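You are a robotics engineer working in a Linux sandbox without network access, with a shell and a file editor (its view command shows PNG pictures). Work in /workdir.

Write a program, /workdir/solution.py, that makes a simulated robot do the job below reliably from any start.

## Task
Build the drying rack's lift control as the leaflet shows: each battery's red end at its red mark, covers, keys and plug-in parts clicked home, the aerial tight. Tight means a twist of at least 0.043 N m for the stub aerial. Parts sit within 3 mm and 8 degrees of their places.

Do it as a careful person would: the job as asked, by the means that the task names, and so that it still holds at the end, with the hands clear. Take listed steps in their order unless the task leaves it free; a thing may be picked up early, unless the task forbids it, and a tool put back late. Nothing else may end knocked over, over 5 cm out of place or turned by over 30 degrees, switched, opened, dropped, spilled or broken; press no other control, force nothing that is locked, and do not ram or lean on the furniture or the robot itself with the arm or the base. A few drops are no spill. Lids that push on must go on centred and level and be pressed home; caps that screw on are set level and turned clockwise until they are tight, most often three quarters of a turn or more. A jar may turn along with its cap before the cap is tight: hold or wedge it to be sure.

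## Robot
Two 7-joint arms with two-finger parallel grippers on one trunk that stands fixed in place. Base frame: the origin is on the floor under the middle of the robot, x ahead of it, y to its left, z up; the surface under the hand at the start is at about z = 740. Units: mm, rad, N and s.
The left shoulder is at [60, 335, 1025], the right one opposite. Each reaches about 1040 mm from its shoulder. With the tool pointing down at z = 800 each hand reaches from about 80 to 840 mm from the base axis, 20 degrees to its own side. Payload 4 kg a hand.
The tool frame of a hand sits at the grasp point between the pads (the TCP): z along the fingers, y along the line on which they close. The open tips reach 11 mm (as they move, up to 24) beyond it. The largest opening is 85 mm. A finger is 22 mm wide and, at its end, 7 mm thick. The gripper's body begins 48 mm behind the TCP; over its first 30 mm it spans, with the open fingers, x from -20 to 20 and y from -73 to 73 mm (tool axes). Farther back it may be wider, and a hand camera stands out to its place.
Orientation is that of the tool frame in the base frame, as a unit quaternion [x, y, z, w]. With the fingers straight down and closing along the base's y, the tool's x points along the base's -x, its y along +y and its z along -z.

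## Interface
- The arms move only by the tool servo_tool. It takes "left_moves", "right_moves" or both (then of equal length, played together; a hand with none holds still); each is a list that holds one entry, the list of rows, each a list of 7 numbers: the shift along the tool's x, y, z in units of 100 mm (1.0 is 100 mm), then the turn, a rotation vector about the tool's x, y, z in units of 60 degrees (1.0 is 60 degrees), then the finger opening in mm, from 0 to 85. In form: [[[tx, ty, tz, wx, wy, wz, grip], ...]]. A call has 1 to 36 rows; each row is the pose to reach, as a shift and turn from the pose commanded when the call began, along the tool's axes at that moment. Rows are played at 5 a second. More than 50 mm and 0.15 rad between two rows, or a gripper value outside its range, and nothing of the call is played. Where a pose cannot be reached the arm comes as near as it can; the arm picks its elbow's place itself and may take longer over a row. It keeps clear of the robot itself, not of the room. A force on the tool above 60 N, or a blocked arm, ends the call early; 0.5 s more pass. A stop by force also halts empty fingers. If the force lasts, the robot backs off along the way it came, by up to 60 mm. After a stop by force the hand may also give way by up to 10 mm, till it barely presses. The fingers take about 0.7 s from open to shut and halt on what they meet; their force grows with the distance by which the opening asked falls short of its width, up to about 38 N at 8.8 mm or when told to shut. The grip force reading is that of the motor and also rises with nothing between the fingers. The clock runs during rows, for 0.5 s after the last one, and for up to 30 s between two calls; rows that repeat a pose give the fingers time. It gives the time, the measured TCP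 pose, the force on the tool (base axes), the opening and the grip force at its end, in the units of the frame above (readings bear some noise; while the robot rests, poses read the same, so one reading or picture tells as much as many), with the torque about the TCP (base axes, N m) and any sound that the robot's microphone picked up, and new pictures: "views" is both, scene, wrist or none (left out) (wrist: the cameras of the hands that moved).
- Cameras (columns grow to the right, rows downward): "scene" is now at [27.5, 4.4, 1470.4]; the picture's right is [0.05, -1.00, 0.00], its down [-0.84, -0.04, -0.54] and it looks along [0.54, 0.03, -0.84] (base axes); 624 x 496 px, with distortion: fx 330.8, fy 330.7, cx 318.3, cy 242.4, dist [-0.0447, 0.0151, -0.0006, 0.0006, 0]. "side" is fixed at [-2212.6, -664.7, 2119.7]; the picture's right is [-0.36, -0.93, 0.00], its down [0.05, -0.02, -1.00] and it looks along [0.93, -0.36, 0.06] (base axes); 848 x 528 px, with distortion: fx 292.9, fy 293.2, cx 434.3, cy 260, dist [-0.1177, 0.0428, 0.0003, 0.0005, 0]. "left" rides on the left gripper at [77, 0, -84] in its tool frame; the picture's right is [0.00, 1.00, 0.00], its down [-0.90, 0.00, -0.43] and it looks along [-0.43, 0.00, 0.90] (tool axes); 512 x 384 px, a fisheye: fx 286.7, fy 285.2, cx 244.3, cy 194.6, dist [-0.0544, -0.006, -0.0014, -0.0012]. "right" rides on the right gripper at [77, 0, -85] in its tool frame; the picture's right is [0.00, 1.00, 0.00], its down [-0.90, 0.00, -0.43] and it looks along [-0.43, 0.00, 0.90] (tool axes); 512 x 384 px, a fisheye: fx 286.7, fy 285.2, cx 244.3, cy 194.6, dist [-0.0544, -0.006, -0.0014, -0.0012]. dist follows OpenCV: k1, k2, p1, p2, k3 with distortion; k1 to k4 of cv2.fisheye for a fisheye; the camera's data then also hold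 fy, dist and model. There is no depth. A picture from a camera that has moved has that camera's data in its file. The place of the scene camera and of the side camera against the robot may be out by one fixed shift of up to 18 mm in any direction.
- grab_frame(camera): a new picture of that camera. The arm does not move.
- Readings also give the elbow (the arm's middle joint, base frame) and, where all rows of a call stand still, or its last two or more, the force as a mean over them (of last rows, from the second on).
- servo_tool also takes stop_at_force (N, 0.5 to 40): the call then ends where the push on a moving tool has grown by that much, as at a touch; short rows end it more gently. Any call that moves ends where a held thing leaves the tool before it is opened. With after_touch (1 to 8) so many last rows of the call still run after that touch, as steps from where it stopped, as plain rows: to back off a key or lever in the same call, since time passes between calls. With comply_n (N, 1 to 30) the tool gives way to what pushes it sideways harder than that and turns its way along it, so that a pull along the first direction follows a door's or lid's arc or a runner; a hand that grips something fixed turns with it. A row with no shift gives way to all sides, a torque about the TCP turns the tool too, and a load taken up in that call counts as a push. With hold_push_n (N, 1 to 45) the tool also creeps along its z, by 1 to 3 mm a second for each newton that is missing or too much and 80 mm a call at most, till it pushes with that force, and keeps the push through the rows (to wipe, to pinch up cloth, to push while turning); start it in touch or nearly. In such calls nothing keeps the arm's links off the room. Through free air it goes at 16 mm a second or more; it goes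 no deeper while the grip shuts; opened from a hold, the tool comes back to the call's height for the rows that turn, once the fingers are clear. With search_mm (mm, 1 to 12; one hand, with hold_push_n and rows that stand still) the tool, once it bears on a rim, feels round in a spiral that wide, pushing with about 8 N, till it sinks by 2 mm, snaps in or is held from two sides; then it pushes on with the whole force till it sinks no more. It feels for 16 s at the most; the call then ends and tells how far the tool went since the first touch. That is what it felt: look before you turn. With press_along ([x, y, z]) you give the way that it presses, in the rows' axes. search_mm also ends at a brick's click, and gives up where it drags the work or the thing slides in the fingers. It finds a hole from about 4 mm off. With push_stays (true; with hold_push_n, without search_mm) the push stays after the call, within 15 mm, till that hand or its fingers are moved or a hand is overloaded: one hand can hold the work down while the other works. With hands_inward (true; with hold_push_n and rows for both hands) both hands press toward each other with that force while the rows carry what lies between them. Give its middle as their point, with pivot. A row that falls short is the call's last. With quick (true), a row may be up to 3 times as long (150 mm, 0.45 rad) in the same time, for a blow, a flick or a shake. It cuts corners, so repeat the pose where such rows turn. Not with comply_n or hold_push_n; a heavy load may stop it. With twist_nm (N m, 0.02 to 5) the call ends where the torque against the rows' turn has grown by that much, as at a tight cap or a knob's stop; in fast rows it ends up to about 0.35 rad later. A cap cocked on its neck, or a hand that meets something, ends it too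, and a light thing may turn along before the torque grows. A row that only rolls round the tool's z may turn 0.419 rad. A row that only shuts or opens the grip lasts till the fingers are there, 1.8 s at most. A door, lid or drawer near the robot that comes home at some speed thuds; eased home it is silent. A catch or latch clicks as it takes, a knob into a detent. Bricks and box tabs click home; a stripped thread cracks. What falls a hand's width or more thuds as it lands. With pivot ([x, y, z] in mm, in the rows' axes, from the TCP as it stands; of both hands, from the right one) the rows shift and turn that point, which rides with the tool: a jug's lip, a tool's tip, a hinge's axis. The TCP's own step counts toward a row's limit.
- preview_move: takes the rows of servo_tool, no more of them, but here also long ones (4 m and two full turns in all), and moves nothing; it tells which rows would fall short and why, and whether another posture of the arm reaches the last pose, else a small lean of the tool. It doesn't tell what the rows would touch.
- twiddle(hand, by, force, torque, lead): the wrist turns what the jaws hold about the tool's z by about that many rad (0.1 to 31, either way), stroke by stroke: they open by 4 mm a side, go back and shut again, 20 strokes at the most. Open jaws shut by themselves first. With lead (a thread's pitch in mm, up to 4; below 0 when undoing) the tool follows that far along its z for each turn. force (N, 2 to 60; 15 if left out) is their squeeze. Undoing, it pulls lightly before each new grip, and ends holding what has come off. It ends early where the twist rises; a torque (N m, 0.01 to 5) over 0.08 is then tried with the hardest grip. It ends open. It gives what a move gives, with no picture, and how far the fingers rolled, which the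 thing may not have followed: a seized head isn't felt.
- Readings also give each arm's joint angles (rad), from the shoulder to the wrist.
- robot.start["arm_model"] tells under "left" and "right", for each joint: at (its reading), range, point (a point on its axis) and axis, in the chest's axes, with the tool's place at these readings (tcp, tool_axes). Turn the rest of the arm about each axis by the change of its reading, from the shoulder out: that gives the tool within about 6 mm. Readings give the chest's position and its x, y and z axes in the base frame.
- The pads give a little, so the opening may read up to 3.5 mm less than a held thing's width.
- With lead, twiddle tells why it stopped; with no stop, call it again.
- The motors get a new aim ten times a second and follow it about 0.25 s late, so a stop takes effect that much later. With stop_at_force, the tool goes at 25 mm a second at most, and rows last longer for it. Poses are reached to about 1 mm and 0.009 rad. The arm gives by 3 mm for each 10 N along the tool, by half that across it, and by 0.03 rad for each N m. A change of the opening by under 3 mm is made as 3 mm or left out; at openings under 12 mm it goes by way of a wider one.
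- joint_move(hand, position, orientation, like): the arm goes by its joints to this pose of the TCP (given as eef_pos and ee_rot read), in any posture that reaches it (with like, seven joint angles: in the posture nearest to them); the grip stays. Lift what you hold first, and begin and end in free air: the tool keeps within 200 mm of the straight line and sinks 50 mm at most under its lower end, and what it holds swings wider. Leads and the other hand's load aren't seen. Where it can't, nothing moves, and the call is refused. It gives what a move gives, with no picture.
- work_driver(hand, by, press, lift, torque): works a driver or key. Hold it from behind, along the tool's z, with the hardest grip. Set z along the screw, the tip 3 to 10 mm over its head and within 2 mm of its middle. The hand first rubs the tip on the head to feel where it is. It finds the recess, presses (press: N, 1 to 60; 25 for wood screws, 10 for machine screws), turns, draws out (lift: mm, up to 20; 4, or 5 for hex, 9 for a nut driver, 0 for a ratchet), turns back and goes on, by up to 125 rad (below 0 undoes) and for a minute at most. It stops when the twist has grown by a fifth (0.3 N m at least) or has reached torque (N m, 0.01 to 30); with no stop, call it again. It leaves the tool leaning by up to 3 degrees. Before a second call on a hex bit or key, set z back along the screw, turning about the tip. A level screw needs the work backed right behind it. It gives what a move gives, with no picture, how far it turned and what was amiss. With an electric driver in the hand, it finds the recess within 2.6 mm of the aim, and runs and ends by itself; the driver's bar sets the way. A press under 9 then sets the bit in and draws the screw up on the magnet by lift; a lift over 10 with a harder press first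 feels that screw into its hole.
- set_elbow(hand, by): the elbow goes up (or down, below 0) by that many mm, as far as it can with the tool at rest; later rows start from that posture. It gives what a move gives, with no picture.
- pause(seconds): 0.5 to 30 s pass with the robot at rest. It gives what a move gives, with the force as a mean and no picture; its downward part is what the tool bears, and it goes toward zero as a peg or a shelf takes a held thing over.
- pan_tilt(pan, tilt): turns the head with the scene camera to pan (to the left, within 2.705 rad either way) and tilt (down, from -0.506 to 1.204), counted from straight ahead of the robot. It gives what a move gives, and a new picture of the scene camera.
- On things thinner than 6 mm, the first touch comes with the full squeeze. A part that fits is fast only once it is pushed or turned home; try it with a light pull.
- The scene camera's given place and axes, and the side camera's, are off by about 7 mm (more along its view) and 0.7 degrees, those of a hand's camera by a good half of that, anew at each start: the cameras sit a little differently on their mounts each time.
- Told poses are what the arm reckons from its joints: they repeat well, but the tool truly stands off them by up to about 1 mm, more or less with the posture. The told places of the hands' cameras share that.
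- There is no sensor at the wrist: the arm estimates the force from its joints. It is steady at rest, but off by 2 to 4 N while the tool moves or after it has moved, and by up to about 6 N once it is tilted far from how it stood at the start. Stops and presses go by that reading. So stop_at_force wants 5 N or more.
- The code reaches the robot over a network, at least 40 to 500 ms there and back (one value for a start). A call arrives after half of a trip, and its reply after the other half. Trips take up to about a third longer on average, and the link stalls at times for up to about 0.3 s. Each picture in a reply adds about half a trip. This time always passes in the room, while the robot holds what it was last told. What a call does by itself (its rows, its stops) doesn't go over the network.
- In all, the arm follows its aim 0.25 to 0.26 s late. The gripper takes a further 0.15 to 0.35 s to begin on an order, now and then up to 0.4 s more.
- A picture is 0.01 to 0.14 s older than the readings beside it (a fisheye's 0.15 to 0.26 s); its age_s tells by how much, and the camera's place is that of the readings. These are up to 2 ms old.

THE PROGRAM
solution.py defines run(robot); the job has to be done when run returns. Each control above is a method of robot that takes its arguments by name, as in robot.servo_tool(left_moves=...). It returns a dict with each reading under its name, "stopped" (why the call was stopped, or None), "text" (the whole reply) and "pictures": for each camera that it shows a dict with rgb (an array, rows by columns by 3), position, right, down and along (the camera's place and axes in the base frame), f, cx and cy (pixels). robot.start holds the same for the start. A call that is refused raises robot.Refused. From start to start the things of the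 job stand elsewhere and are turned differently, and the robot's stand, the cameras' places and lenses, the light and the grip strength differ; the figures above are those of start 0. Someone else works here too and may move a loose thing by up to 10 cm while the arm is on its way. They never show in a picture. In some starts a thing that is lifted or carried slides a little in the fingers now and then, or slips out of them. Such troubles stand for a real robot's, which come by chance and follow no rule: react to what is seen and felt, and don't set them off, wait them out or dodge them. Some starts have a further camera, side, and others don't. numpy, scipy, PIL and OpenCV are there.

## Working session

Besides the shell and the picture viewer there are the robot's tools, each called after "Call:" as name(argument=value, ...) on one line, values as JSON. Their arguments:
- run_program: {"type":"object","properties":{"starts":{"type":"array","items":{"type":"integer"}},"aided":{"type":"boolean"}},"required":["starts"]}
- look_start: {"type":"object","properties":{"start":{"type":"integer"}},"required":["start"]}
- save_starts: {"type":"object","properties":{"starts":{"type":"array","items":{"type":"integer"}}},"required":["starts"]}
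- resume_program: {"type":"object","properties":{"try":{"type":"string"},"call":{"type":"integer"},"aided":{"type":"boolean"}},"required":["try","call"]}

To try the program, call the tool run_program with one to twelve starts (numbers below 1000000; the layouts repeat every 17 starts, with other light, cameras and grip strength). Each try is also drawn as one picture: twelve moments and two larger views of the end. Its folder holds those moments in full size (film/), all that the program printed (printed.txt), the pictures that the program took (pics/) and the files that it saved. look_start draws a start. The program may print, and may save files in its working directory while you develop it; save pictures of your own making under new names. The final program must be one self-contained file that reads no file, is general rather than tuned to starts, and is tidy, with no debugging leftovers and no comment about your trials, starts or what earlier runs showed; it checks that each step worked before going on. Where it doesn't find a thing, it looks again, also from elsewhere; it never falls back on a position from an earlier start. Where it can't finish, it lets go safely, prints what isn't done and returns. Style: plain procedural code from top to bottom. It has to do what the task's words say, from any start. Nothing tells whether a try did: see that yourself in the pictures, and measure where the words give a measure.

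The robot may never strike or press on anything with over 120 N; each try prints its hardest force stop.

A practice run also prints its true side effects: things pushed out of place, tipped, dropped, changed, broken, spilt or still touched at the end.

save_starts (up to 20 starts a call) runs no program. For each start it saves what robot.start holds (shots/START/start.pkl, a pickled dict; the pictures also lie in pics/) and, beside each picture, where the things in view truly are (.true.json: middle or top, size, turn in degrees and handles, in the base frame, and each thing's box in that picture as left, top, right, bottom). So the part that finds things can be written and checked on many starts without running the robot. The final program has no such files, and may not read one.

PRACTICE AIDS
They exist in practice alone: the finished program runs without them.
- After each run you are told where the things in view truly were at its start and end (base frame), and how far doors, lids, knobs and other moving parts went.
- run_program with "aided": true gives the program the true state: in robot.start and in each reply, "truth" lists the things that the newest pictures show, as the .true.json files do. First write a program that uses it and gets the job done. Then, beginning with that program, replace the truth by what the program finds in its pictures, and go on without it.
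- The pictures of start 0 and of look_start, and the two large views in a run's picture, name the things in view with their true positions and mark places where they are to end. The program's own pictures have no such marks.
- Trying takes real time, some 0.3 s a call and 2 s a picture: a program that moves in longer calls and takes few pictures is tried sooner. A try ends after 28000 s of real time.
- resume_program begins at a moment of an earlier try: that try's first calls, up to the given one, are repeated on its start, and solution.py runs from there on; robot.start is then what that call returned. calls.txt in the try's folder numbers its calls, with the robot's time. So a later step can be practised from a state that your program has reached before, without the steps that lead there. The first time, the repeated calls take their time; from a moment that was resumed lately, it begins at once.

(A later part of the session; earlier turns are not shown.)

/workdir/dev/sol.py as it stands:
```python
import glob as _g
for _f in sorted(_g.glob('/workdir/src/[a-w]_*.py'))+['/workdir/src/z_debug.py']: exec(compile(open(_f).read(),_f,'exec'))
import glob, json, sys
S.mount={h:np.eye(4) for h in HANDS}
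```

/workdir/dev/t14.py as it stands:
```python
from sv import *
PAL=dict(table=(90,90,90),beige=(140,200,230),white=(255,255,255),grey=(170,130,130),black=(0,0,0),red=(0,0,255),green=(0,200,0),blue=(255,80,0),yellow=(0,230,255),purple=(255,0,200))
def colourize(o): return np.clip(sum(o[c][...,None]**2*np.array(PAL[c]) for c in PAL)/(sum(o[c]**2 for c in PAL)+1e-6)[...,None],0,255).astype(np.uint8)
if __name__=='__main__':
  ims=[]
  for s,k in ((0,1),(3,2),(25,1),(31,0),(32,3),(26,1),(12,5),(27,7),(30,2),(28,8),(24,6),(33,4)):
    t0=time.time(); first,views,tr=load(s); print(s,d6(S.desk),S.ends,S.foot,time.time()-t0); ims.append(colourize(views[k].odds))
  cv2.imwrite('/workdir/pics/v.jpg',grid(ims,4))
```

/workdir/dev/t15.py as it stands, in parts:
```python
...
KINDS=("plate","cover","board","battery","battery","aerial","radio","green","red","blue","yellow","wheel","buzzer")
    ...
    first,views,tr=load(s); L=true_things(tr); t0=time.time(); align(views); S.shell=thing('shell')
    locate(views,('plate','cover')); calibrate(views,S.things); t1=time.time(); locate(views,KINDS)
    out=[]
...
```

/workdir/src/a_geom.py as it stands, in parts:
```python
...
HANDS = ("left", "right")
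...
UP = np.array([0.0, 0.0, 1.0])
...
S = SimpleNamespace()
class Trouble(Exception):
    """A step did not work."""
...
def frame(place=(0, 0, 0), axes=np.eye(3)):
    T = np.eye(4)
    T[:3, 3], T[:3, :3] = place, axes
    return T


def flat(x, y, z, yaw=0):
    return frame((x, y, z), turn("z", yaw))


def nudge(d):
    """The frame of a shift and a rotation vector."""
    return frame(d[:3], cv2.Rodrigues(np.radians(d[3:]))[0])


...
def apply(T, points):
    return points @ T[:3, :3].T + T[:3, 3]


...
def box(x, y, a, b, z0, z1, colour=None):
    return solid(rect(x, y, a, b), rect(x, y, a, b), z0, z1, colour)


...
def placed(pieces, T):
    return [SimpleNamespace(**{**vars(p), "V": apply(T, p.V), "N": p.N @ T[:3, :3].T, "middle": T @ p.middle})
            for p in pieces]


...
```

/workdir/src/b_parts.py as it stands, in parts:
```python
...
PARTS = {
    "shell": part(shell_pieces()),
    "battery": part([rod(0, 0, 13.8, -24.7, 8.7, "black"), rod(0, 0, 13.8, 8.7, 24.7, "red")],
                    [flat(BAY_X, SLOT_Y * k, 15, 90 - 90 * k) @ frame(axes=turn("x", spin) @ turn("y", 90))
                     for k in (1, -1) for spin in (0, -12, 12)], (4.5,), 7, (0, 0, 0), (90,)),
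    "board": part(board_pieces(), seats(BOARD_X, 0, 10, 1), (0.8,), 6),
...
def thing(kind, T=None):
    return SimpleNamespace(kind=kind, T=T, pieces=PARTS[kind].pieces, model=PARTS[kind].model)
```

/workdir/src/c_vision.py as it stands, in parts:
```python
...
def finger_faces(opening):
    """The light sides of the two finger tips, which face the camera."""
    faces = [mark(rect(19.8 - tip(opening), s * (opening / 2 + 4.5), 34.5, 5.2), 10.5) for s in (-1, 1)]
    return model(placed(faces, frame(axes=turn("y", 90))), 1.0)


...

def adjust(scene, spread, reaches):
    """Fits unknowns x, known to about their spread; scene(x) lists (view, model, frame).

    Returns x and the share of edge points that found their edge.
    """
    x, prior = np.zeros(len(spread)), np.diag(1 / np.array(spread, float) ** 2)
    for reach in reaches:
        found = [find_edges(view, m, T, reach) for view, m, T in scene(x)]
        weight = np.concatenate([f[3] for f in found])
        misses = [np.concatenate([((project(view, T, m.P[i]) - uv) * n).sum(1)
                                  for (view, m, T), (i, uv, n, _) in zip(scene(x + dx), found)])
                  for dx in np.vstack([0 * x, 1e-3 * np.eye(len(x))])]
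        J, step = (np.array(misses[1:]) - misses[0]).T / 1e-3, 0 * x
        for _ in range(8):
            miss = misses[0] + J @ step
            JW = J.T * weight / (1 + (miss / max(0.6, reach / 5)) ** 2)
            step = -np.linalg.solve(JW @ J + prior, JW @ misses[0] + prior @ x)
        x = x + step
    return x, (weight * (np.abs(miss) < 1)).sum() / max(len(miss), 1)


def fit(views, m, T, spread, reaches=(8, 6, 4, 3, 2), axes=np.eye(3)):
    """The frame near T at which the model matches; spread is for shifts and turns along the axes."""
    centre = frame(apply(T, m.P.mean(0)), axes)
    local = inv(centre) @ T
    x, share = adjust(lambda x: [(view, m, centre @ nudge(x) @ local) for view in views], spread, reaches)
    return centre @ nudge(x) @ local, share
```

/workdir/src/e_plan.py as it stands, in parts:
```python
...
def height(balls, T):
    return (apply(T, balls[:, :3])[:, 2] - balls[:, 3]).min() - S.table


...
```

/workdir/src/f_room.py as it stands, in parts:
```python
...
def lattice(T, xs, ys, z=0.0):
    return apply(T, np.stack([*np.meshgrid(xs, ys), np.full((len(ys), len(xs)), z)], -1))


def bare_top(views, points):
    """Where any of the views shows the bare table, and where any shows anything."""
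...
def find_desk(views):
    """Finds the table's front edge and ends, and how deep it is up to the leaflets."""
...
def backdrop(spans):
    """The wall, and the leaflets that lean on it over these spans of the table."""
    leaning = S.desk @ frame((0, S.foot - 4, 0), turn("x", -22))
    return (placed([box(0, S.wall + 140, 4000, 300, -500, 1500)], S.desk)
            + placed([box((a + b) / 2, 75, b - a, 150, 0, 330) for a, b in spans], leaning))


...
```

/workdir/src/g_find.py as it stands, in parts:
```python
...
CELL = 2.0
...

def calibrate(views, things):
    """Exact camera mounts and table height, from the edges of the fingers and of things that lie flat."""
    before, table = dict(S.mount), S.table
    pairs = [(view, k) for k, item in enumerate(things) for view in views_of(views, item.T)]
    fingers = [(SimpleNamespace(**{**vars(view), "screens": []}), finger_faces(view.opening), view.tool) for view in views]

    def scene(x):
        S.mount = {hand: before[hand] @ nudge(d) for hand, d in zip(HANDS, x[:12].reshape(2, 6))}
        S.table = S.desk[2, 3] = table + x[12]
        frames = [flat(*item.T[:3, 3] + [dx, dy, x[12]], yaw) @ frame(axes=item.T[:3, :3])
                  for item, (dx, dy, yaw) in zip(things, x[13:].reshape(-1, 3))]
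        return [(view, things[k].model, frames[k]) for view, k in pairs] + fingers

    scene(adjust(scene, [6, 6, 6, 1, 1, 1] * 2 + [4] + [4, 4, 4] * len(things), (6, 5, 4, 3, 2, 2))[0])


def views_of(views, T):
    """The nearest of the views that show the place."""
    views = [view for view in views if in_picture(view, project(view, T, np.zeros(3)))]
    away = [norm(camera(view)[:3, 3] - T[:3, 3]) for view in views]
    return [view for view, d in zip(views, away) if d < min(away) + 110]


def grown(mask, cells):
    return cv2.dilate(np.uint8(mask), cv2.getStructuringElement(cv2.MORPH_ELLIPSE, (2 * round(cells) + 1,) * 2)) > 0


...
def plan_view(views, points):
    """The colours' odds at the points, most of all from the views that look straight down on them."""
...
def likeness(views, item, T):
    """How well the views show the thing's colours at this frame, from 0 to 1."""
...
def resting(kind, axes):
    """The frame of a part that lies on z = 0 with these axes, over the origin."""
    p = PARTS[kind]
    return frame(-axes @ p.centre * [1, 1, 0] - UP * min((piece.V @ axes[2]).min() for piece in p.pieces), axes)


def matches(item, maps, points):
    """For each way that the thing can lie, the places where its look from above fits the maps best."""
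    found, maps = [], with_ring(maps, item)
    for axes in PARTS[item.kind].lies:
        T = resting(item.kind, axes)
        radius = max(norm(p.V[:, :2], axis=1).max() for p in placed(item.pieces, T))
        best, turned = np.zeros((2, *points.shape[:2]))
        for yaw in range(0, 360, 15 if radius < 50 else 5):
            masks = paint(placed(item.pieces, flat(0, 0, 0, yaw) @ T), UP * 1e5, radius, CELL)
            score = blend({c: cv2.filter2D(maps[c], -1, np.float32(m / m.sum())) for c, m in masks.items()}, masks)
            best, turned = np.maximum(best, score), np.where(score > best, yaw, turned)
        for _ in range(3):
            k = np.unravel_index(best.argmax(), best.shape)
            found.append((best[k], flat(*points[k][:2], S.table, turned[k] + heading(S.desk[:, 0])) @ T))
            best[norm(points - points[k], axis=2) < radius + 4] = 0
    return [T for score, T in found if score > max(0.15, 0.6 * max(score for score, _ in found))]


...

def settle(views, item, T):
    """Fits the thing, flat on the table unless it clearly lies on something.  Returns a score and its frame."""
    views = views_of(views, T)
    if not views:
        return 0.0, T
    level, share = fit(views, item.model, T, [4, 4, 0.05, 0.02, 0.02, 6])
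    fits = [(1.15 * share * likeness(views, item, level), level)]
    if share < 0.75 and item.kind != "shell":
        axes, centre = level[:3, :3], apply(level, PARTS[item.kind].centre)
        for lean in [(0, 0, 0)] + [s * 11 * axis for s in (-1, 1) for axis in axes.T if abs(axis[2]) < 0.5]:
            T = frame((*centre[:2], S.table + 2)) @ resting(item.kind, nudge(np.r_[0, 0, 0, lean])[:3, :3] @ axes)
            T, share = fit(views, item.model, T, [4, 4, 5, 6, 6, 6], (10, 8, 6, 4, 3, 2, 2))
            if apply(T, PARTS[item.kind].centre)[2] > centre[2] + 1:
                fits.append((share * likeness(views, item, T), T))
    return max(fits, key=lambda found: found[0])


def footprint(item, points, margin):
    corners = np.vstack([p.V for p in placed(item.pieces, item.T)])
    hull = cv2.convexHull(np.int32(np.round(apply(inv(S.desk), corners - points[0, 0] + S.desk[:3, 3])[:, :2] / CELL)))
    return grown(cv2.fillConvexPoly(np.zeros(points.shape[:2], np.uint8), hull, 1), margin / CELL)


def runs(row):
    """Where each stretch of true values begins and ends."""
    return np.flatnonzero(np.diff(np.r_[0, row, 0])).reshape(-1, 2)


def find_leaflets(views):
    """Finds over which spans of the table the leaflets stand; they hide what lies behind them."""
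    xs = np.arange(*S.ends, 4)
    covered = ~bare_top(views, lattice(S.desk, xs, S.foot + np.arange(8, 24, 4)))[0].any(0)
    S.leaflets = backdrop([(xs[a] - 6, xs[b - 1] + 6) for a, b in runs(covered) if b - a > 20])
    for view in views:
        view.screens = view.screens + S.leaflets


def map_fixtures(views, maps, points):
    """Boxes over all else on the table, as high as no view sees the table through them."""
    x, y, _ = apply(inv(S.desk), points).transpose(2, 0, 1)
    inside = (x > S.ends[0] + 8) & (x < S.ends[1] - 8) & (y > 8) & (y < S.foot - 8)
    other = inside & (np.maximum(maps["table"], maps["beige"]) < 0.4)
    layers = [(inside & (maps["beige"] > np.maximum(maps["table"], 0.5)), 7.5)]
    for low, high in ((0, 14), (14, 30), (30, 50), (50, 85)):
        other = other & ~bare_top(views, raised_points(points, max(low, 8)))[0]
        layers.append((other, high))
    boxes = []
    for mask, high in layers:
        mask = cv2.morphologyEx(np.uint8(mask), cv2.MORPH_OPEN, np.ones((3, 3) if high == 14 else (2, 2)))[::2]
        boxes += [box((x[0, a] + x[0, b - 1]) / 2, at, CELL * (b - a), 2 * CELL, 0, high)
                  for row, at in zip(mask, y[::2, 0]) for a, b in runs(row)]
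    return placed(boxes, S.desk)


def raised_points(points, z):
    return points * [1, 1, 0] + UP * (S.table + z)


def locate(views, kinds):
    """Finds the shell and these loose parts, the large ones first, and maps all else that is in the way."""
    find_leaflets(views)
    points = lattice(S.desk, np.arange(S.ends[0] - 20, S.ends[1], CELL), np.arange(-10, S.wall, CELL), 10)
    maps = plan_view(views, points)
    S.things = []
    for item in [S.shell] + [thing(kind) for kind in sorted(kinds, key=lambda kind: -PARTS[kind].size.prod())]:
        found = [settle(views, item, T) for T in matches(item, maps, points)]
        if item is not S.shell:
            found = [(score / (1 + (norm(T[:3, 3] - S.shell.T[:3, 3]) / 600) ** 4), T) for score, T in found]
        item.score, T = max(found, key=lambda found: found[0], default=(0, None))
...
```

View /workdir/pics/v.jpg

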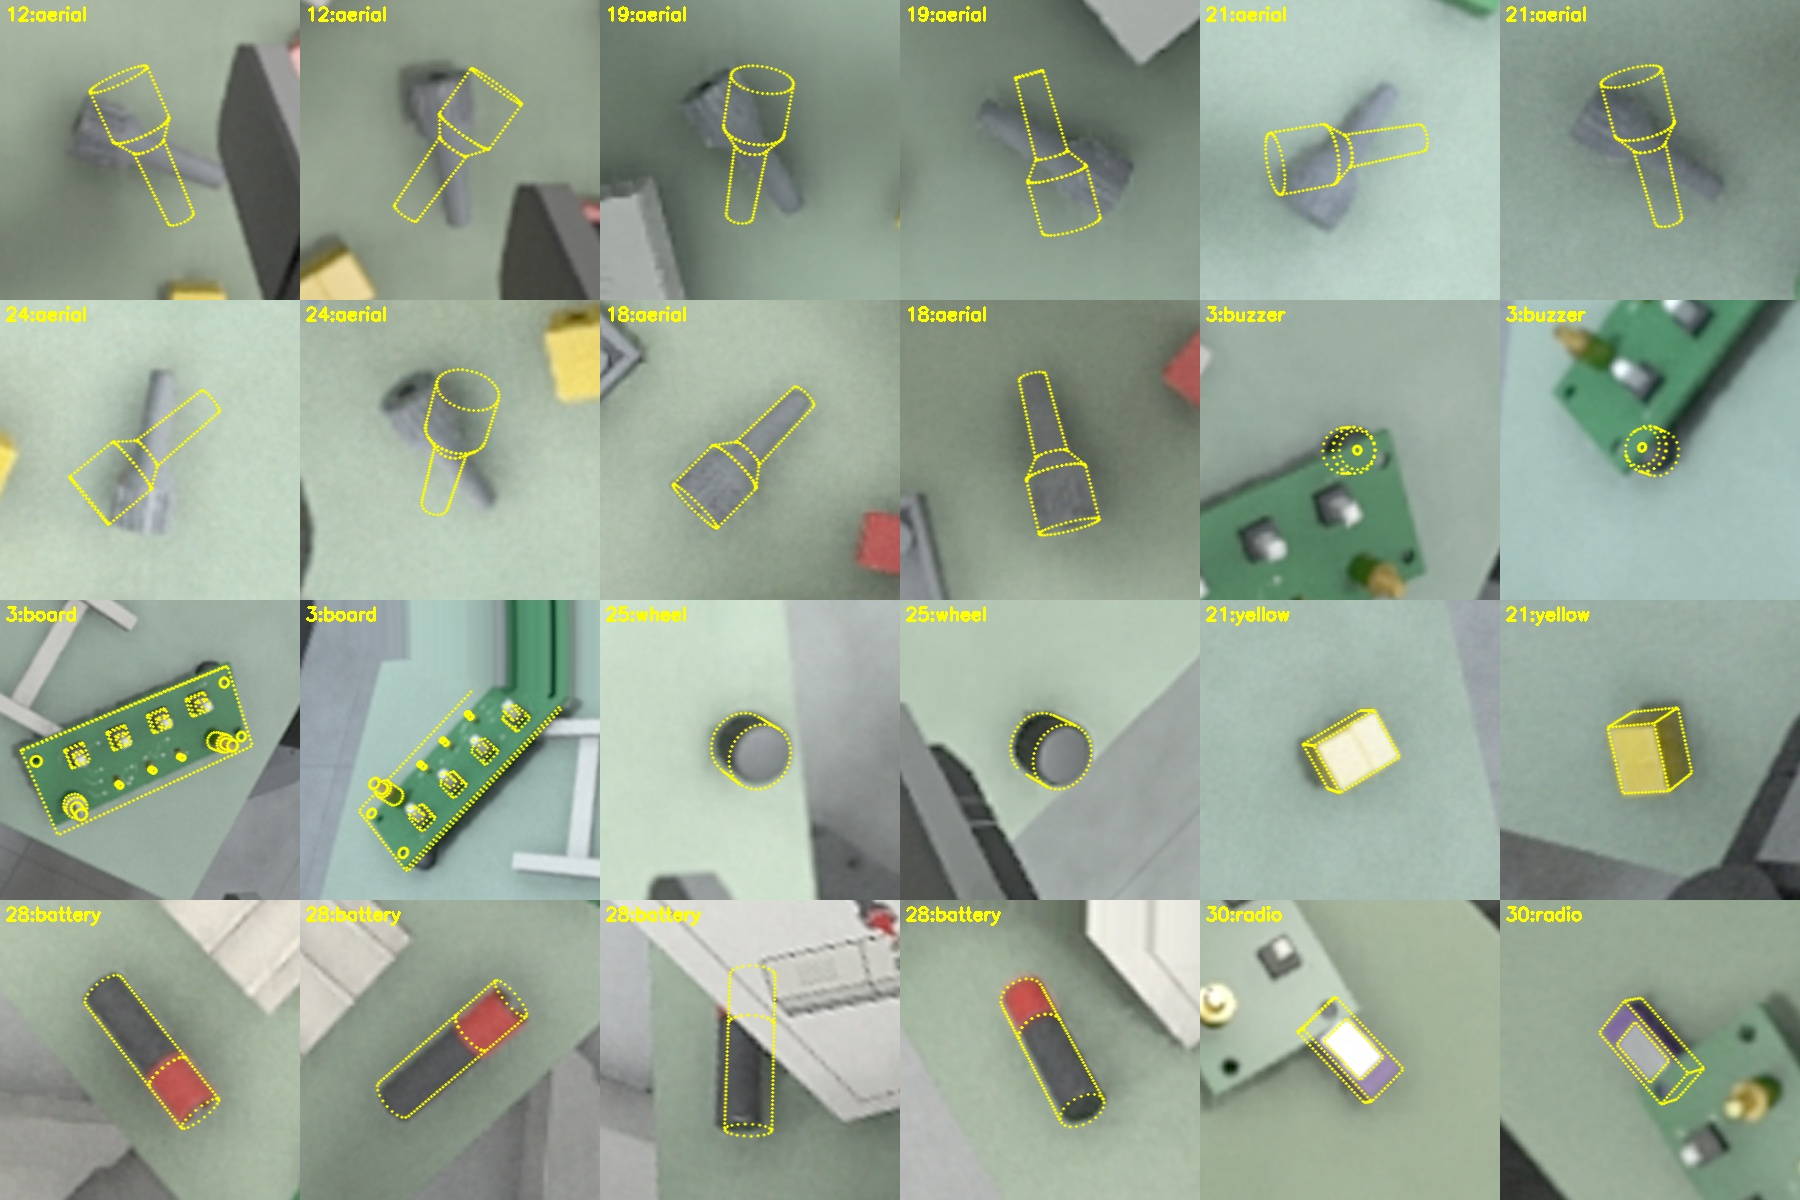

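```bash
sleep 60; cat /tmp/a.txt /tmp/b.txt; cat /tmp/bash_jobs.1000/175a1ef71eb7/stderr; uptime
```

```text
0 24 41 z 740.0 14 464 shel 0.64 plat 0.79 cove 0.88 boar 0.44 batt 0.71/0.64 batt 0.64 whee 0.81 aeri 0.44 gree 0.77 red 0.63 blue 0.72/0.41 yell 0.61/0.36 radi 0.44 buzz 0.67
3 18 38 z 739.6 13 449 shel 0.64 plat 0.76 cove 0.84 boar 0.31 batt 0.45/0.35 batt 0.35 whee 0.75 aeri 0.38 gree 0.73 red 0.77/0.54 blue 0.63/0.43 yell 0.69/0.32 radi 0.57
5 25 59 z 739.5 14 599 shel 0.62 plat 0.65 cove 0.78 boar 0.33(E2.1) batt 0.71/0.49 batt 0.49(E4.9) whee 0.64 aeri 0.33/0.15 gree 0.57/0.35 red 0.57/0.30 blue 0.62/0.42 yell 0.65/0.46 radi 0.46 buzz 0.63
12 25 39 z 739.3 14 404 shel 0.57 plat 0.67 cove 0.91 boar 0.31 batt 0.62/0.50 batt 0.50 whee 0.63 aeri 0.25/0.11 gree 0.50/0.26 red 0.63 blue 0.64/0.41 yell 0.70/0.38 radi 0.53 buzz 0.31
18 23 38 z 740.0 14 521 shel 0.67 plat 0.77 cove 0.88 boar 0.44 batt 0.79/0.73 batt 0.73 whee 0.78 aeri 0.42 gree 0.75/0.34 red 0.71 blue 0.70/0.33 yell 0.61/0.36 radi 0.61 buzz 0.72
19 26 48 z 739.7 14 513 shel 0.59 plat 0.64 cove 0.91 boar 0.49 batt 0.59/0.56 batt 0.56 whee 0.74 aeri 0.33/0.15 gree 0.69 red 0.78 blue 0.59 yell 0.78 radi 0.38 buzz 0.59
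21 26 51 z 740.0 14 498 shel 0.61 plat 0.68 cove 0.84 boar 0.42 batt 0.41/0.38 batt 0.38 whee 0.83 aeri 0.36 gree 0.73/0.32 red 0.74/0.30 blue 0.74/0.39 yell 0.43/0.20 radi 0.50 buzz 0.63
23 19 32 z 739.9 14 412 shel 0.67 plat 0.82 cove 0.90 boar 0.43 batt 0.74/0.45 batt 0.45(E1.7) whee 0.86 aeri 0.41 gree 0.78 red 0.75/0.41 blue 0.78/0.39 yell 0.42/0.23 radi 0.47 buzz 0.67
24 13 26 z 739.8 14 563 shel 0.60 plat 0.75 cove 0.87 boar 0.37 batt 0.61/0.46 batt 0.46 whee 0.80 aeri 0.23(E3.1) gree 0.70/0.42 red 0.72/0.34 blue 0.70 yell 0.77/0.45 radi 0.43 buzz 0.71
25 21 42 z 738.3 13 455 shel 0.72 plat 0.66(E2.1) cove 0.90(E2.1) boar 0.51(E2.5) batt 0.59/0.57(E4.8) batt 0.57(E3.8) whee 0.38/0.18(E1.8) aeri 0.38(E2.1) gree 0.87(E1.9) red 0.62/0.39(E1.9) blue 0.78/0.56(E1.8) yell 0.73/0.47(E2.0) buzz 0.72(E1.8)
26 23 48 z 738.5 14 531 shel 0.67 plat 0.70(E1.8) cove 0.91(E1.9) boar 0.36(E1.9) batt 0.50/0.48(E5.8) batt 0.48(E5.8) whee 0.70(E1.6) aeri 0.31/0.15(E2.1) gree 0.52/0.29(E1.7) red 0.68/0.43(E1.6) blue 0.57/0.30(E2.1) yell 0.79(E1.8) radi 0.55(E1.8) buzz 0.67(E1.6)
27 27 52 z 739.2 14 488 shel 0.61 plat 0.71(E1.7) cove 0.88 boar 0.45 batt 0.64/0.53 batt 0.53(E2.3) whee 0.61 aeri 0.32/0.16 gree 0.73 red 0.64 blue 0.72/0.38(E2.0) yell 0.69 radi 0.54 buzz 0.48
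28 25 47 z 739.5 14 480 shel 0.71 plat 0.57 cove 0.96 boar 0.34 batt 0.53/0.50(E1.7) batt 0.50(E9.4) whee 0.66 aeri 0.43/0.20 gree 0.56/0.37 red 0.84/0.55 blue 0.85 yell 0.78 radi 0.48 buzz 0.75
30 21 44 z 737.9 14 465 shel 0.65 plat 0.74(E2.4) cove 0.85(E2.5) boar 0.43(E2.3) batt 0.68/0.41(E2.2) batt 0.41(E2.4) whee 0.77(E2.0) aeri 0.36(E2.5) gree 0.66/0.34(E2.5) red 0.58/0.38(E2.4) blue 0.62(E2.4) yell 0.67/0.32(E2.2) radi 0.19(E2.4) buzz 0.63(E2.3)
31 19 45 z 739.8 13 556 shel 0.73 plat 0.69 cove 0.95 boar 0.41 batt 0.73/0.46 batt 0.46(E3.6) whee 0.82 aeri 0.41 gree 0.74/0.49 red 0.69/0.33 blue 0.81 yell 0.74 buzz 0.72
32 17 36 z 737.9 14 352 shel 0.65(E2.0) plat 0.67(E2.4) cove 0.91(E2.7) boar 0.39(E2.8) batt 0.51/0.26(E2.0) batt 0.26(E2.3) whee 0.72(E2.1) aeri 0.34(E2.5) gree 0.68/0.31(E2.7) red 0.65/0.32(E2.7) blue 0.78/0.37(E2.3) yell 0.75/0.33(E2.6) radi 0.43(E2.4) buzz 0.69(E2.2)
33 28 39 z 739.3 14 479 shel 0.70 plat 0.72 cove 0.87 boar 0.44(E1.6) batt 0.82/0.49(E1.8) batt 0.49 whee 0.61 aeri 0.36/0.16 gree 0.64/0.33 red 0.67 blue 0.77/0.44 yell 0.68/0.47 radi 0.57 buzz 0.66
 07:52:05 up  4:38,  0 users,  load average: 0.93, 2.55, 1.98
```

View /workdir/pics/v.jpg

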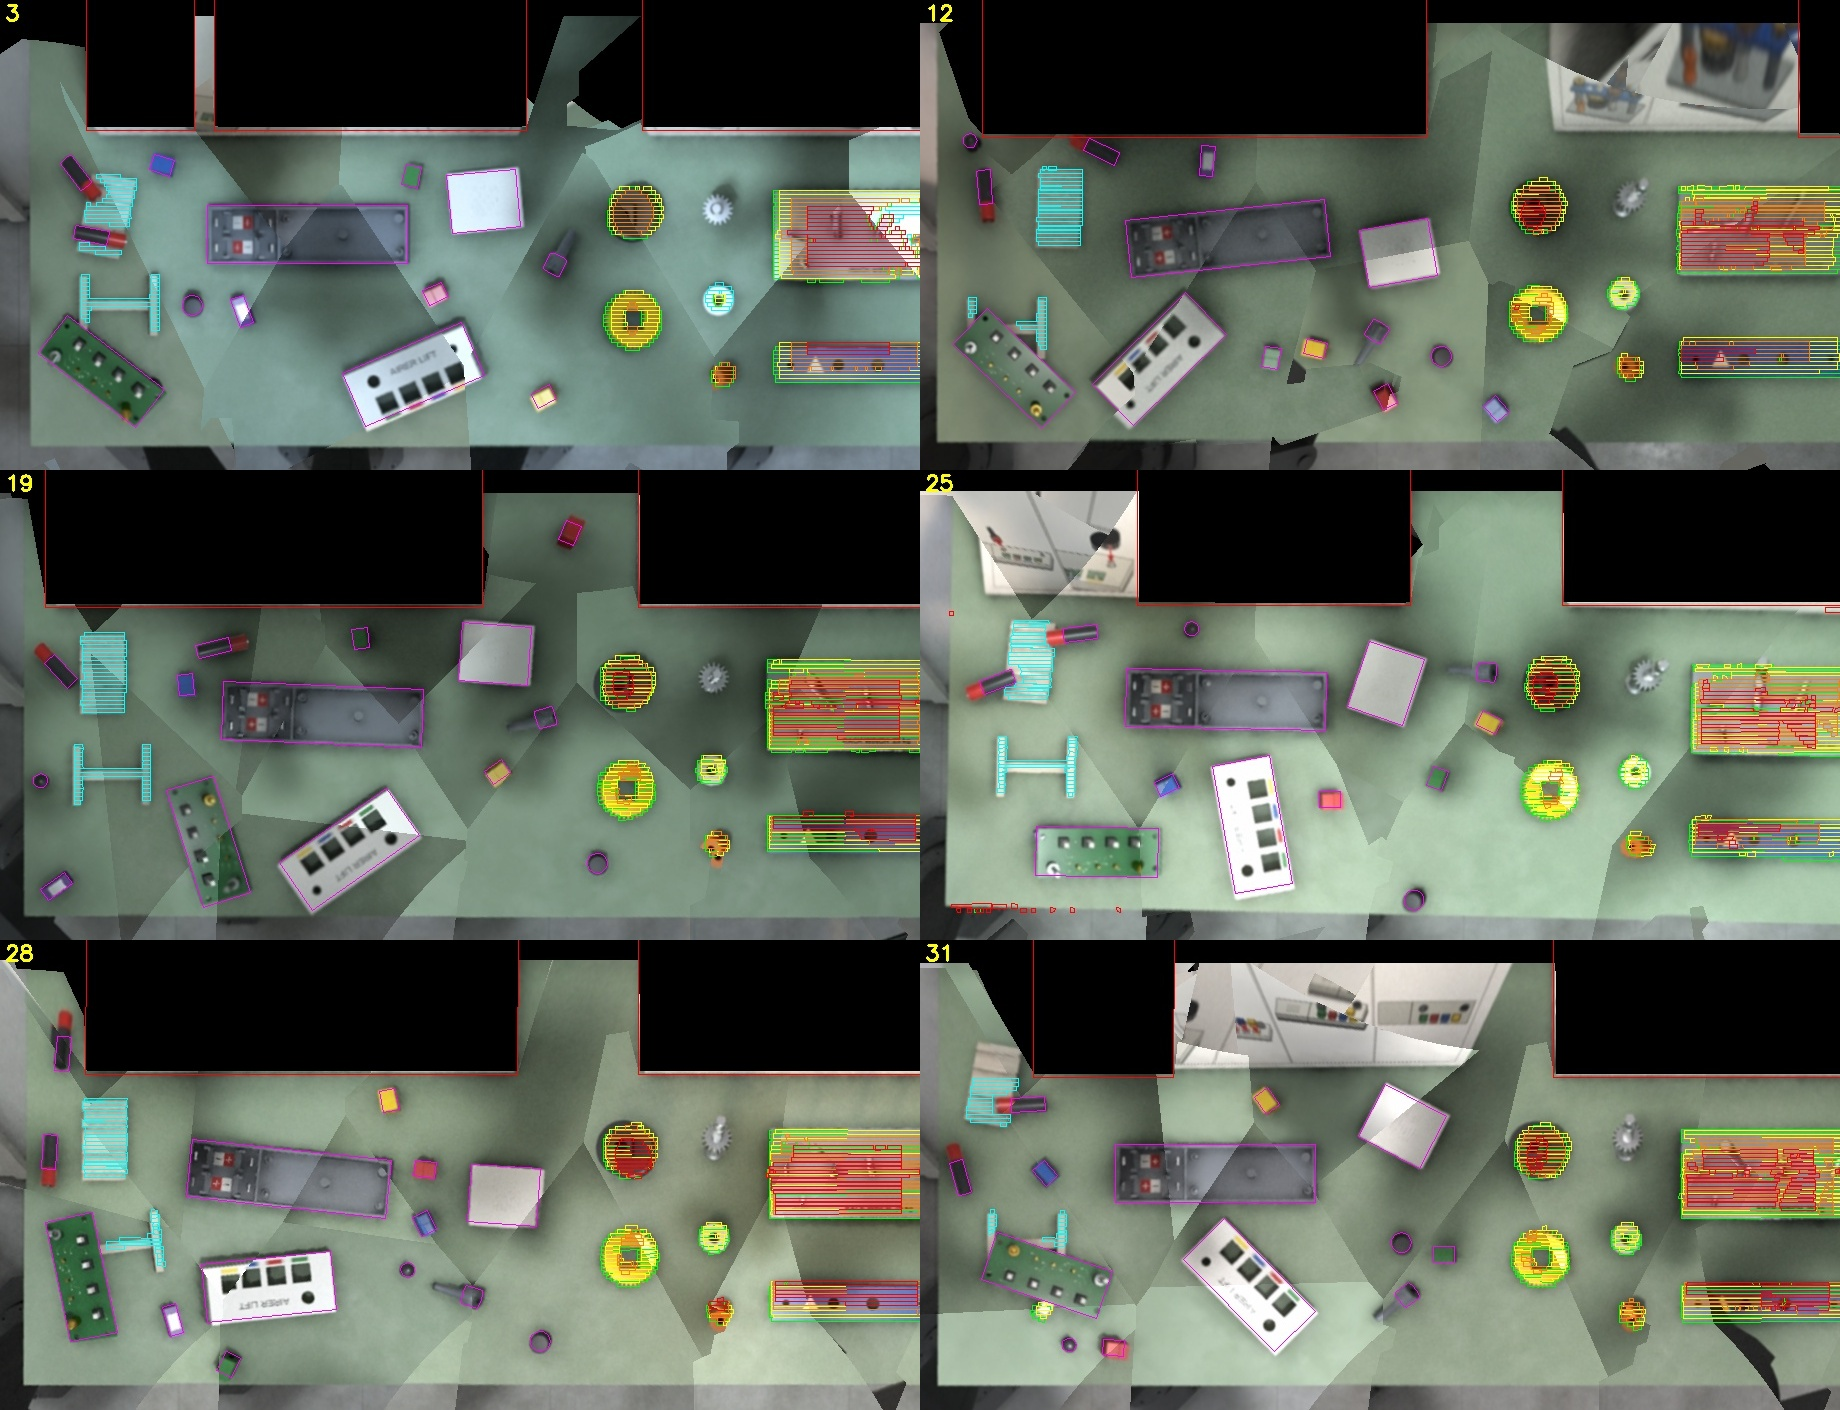

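```bash
cd /workdir; python3 - <<'E'
g=open('src/g_find.py').read()
a=g.index('def calibrate('); b=g.index('def views_of(')
g=g[:a]+'''def calibrate(views, things):
    """Exact camera mounts from the edges of things that lie flat; the fingers' edges then give the table's height."""
    before, table = dict(S.mount), S.table
    pairs = [(view, k) for k, item in enumerate(things) for view in views_of(views, item.T)]
    fingers = [(SimpleNamespace(**{**vars(view), "screens": []}), finger_faces(view.opening), view.tool) for view in views]

    def scene(x, more):
        S.mount = {hand: before[hand] @ nudge(d) for hand, d in zip(HANDS, x[:12].reshape(2, 6))}
        S.table = table + x[12] * bool(more)
        frames = [flat(*item.T[:3, 3] + [dx, dy, S.table - table], yaw) @ frame(axes=item.T[:3, :3])
                  for item, (dx, dy, yaw) in zip(things, x[13:].reshape(-1, 3))]
        return [(view, things[k].model, frames[k]) for view, k in pairs] + more

    spread = [6, 6, 6, 1, 1, 1] * 2 + [2] + [4, 4, 4] * len(things)
    x, _ = adjust(lambda x: scene(x, []), spread, (6, 5, 4, 3, 2))
    x, _ = adjust(lambda x: scene(x, fingers), spread, (5, 4, 3, 2), x)
    scene(x, fingers)


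'''+g[b:]
a=g.index('def settle('); b=g.index('def footprint(')
g=g[:a]+'''def settle(views, item, T, perched=False):
    """Fits the thing near T, flat on the table or perched on something.  Returns a score and its frame."""
    views = views_of(views, T)
    if not views:
        return 0.0, T
    if perched:
        T, share = fit(views, item.model, T, [4, 4, 5, 6, 6, 6], (10, 8, 6, 4, 3, 2, 2))
    else:
        T, share = fit(views, item.model, T, [4, 4, 0.05, 0.02, 0.02, 6])
    return share * likeness(views, item, T), T


def perch(views, item, score, T):
    """Tries whether the thing leans or lies on something, rather than flat as at T."""
    fits, centre = [(score, T)], apply(T, PARTS[item.kind].centre)
    leans = [s * 11 * axis for s in (-1, 1) for axis in T[:3, :3].T if abs(axis[2]) < 0.5]
    for lean in [(0, 0, 0)] + leans * (score < 0.5):
        guess = frame((*centre[:2], S.table + 3)) @ resting(item.kind, nudge(np.r_[0, 0, 0, lean])[:3, :3] @ T[:3, :3])
        better, found = settle(views, item, guess, True)
        if better > 1.06 * score and apply(found, PARTS[item.kind].centre)[2] > centre[2] + 1.5:
            fits.append((better, found))
    return max(fits, key=lambda found: found[0])


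'''+g[b:]
a=g.index('def find_leaflets(')
g=g[:a]+'''def find_leaflets(views):
    """Finds over which spans of the table the leaflets stand; they hide what lies behind them."""
    xs = np.arange(*S.ends, 4)
    covered = plan_view(views, lattice(S.desk, xs, S.foot + np.arange(14, 36, 4)))["table"].mean(0) < 0.6
    covered = cv2.morphologyEx(np.uint8(covered)[None], cv2.MORPH_OPEN, np.ones((1, 21)))[0]
    S.leaflets = backdrop([(xs[a], xs[b - 1]) for a, b in runs(covered)])
    for view in views:
        view.screens = view.screens + S.leaflets


def map_fixtures(views, maps, points):
    """Boxes over all else on the table, each as high as no view sees the table through it."""
    x, y, _ = apply(inv(S.desk), points).transpose(2, 0, 1)
    inside = (x > S.ends[0] + 12) & (x < S.ends[1] - 12) & (y > 12) & (sum(maps.values()) > 0.3)
    rests = inside & (maps["beige"] > np.maximum(maps["table"], 0.5)) & (y < S.foot + 40)
    other = inside & (maps["table"] < 0.5) & ~grown(rests, 1) & (y < S.foot - 12)
    other = cv2.morphologyEx(np.uint8(other), cv2.MORPH_OPEN, np.ones((3, 3)))
    layers = [(cv2.morphologyEx(np.uint8(rests), cv2.MORPH_OPEN, np.ones((2, 2))), 7.5), (other, 14)]
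    for low, high in ((18, 35), (50, 80)):
        other = other & ~bare_top(views, points + UP * (low - 10))[0]
        layers.append((other, high))
    return placed([box((x[0, a] + x[0, b - 1]) / 2, at, CELL * (b - a), 2 * CELL, 0, high)
                   for mask, high in layers for row, at in zip(mask[::2], y[::2, 0]) for a, b in runs(row)], S.desk)


def locate(views, kinds):
    """Finds the shell and these loose parts, the large ones first, and maps all else that is in the way."""
    points = lattice(S.desk, np.arange(S.ends[0] - 20, S.ends[1], CELL), np.arange(-10, S.wall, CELL), 10)
    maps = plan_view(views, points)
    S.things = []
    for item in [S.shell] + [thing(kind) for kind in sorted(kinds, key=lambda kind: -PARTS[kind].size.prod())]:
        found = [settle(views, item, T) for T in matches(item, maps, points)]
        away = [0 if item is S.shell else norm(T[:3, 3] - S.shell.T[:3, 3]) for _, T in found]
        item.all = found
        score, T = found[np.argmax([score / (1 + (d / 600) ** 4) for (score, _), d in zip(found, away)])] if found else (0, None)
        if 0 < score < 0.7 and item is not S.shell:
            score, T = perch(views, item, score, T)
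        if score > 0.12:
            item.T, item.score = T, score
            S.things.append(item)
            taken = footprint(item, points, 4)
            for colour in maps:
                maps[colour][taken] = 0.8 * (colour == "table")
        elif item is S.shell:
            raise Trouble("the shell is not to be seen")
    S.fixtures = S.leaflets + map_fixtures(views, maps, points)
'''
g=g.replace('''        for yaw in range(0, 360, 15 if radius < 50 else 5):''','''        ways = max(len(PARTS[item.kind].seats), 1) if axes[2, 2] == 1 else 1
        for yaw in range(0, 360 // ways, 15 if radius < 50 else 6):''')
open('src/g_find.py','w').write(g)
c=open('src/c_vision.py').read()
c=c.replace('def adjust(scene, spread, reaches):','def adjust(scene, spread, reaches, x=None):')
c=c.replace('''    x, prior = np.zeros(len(spread)), np.diag(1 / np.array(spread, float) ** 2)
''','''    x, prior = np.zeros(len(spread)) if x is None else x, np.diag(1 / np.array(spread, float) ** 2)
''')
open('src/c_vision.py','w').write(c)
t=open('dev/t15.py').read()
t=t.replace("locate(views,('plate','cover')); calibrate(views,S.things); t1=time.time(); locate(views,KINDS)","S.leaflets=S.fixtures; locate(views,('plate','cover')); calibrate(views,S.things); find_desk(first+views); find_leaflets(views); t1=time.time(); locate(views,KINDS)")
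open('dev/t15.py','w').write(t)
E
cd dev; export OMP_NUM_THREADS=1 OPENBLAS_NUM_THREADS=1; python3 -m cProfile -s cumtime t15.py 25 | head -50
```

```text
         1000654 function calls (984387 primitive calls) in 9.686 seconds

   Ordered by: cumulative time

   ncalls  tottime  percall  cumtime  percall filename:lineno(function)
    524/1    0.005    0.000    9.686    9.686 {built-in method builtins.exec}
        1    0.000    0.000    9.686    9.686 t15.py:1(<module>)
        1    0.001    0.001    5.479    5.479 g_find.py:203(locate)
        2    0.056    0.028    3.869    1.935 g_find.py:119(matches)
      660    3.506    0.005    3.506    0.005 {filter2D}
        1    0.003    0.003    2.179    2.179 sv.py:4(load)
        2    0.000    0.000    1.889    0.945 z_debug.py:86(unpack)
       15    0.003    0.000    1.889    0.126 c_vision.py:75(make_view)
       71    0.003    0.000    1.702    0.024 __init__.py:1(<module>)
    16560    1.671    0.000    1.671    0.000 {method 'reduce' of 'numpy.ufunc' objects}
       15    0.820    0.055    1.433    0.096 c_vision.py:63(odds)
        1    0.008    0.008    1.198    1.198 g_find.py:8(align)
       41    0.029    0.001    1.167    0.028 f_room.py:4(spread_out)
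      191    0.336    0.002    1.164    0.006 a_geom.py:137(hidden)
        2    0.000    0.000    1.124    0.562 g_find.py:143(settle)
       92    0.040    0.000    0.951    0.010 g_find.py:15(misses)
    635/2    0.004    0.000    0.830    0.415 <frozen importlib._bootstrap>:1349(_find_and_load)
    633/2    0.003    0.000    0.830    0.415 <frozen importlib._bootstrap>:1304(_find_and_load_unlocked)
    604/2    0.002    0.000    0.829    0.415 <frozen importlib._bootstrap>:911(_load_unlocked)
    494/2    0.001    0.000    0.829    0.415 <frozen importlib._bootstrap_external>:1017(exec_module)
   1488/6    0.006    0.000    0.829    0.138 <frozen importlib._bootstrap>:480(_call_with_frames_removed)
        1    0.000    0.000    0.826    0.826 t9.py:1(<module>)
        1    0.000    0.000    0.825    0.825 t8.py:1(<module>)
        1    0.000    0.000    0.824    0.824 t7.py:1(<module>)
        1    0.000    0.000    0.695    0.695 sv.py:1(<module>)
        1    0.000    0.000    0.694    0.694 sol.py:1(<module>)
     1825    0.303    0.000    0.616    0.000 c_vision.py:86(project)
     1527    0.002    0.000    0.608    0.000 c_vision.py:95(sample)
     2567    0.004    0.000    0.585    0.000 {method 'sum' of 'numpy.ndarray' objects}
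     1527    0.583    0.000    0.583    0.000 {remap}
     2576    0.002    0.000    0.580    0.000 _methods.py:49(_sum)
        2    0.000    0.000    0.579    0.290 c_vision.py:153(fit)
        2    0.014    0.007    0.579    0.289 c_vision.py:132(adjust)
        2    0.004    0.002    0.543    0.271 g_find.py:93(likeness)
        1    0.000    0.000    0.541    0.541 a_geom.py:1(<module>)
       75    0.031    0.000    0.511    0.007 c_vision.py:115(find_edges)
   501/44    0.001    0.000    0.501    0.011 {built-in method builtins.__import__}
        1    0.036    0.036    0.483    0.483 g_find.py:83(plan_view)
     6685    0.003    0.000    0.424    0.000 {method 'max' of 'numpy.ndarray' objects}
     6685    0.002    0.000    0.421    0.000 _methods.py:41(_amax)
       15    0.132    0.009    0.414    0.028 c_vision.py:46(hues)
     1933    0.001    0.000    0.411    0.000 {method 'min' of 'numpy.ndarray' objects}
     1933    0.001    0.000    0.410    0.000 _methods.py:45(_amin)
       75    0.008    0.000    0.341    0.005 c_vision.py:105(outline)
  499/235    0.001    0.000    0.332    0.001 <frozen importlib._bootstrap>:1398(_handle_fromlist)
```

```bash
cd /workdir/dev; export OMP_NUM_THREADS=1 OPENBLAS_NUM_THREADS=1; python3 t15.py 25 2>&1 | tail -8; python3 -m cProfile -s tottime t15.py 25 > /tmp/p.txt 2>&1; head -24 /tmp/p.txt
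```

```text
                           ~~~~~~^^^^^^^^^^^^^^^^^^^^^^^^^
  File "/workdir/src/g_find.py", line 214, in locate
    score, T = perch(views, item, score, T)
               ~~~~~^^^^^^^^^^^^^^^^^^^^^^^
  File "/workdir/src/g_find.py", line 159, in perch
    for lean in [(0, 0, 0)] + leans * (score < 0.5):
                              ~~~~~~^~~~~~~~~~~~~~~
TypeError: can't multiply sequence by non-int of type 'numpy.bool'
         1000660 function calls (984390 primitive calls) in 9.076 seconds

   Ordered by: internal time

   ncalls  tottime  percall  cumtime  percall filename:lineno(function)
      660    3.328    0.005    3.328    0.005 {filter2D}
    16560    1.587    0.000    1.587    0.000 {method 'reduce' of 'numpy.ufunc' objects}
       15    0.726    0.048    1.269    0.085 c_vision.py:63(odds)
     1527    0.574    0.000    0.574    0.000 {remap}
      191    0.335    0.002    1.161    0.006 a_geom.py:137(hidden)
     1825    0.302    0.000    0.613    0.000 c_vision.py:86(project)
     4886    0.196    0.000    0.196    0.000 a_geom.py:61(apply)
      137    0.179    0.001    0.179    0.001 {GaussianBlur}
       15    0.124    0.008    0.387    0.026 c_vision.py:46(hues)
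      671    0.084    0.000    0.084    0.000 g_find.py:79(<genexpr>)
        1    0.066    0.066    0.259    0.259 f_room.py:31(find_desk)
     1825    0.060    0.000    0.073    0.000 _polynomial_impl.py:711(polyval)
      247    0.055    0.000    0.055    0.000 {method 'partition' of 'numpy.ndarray' objects}
      488    0.051    0.000    0.051    0.000 {built-in method marshal.loads}
    88/85    0.048    0.001    0.051    0.001 {built-in method _imp.create_dynamic}
     4385    0.046    0.000    0.064    0.000 _index_tricks_impl.py:344(__getitem__)
        2    0.046    0.023    3.643    1.822 g_find.py:119(matches)
      135    0.045    0.000    0.084    0.001 g_find.py:58(paint)
        7    0.044    0.006    0.044    0.006 _linalg.py:2442(lstsq)
```

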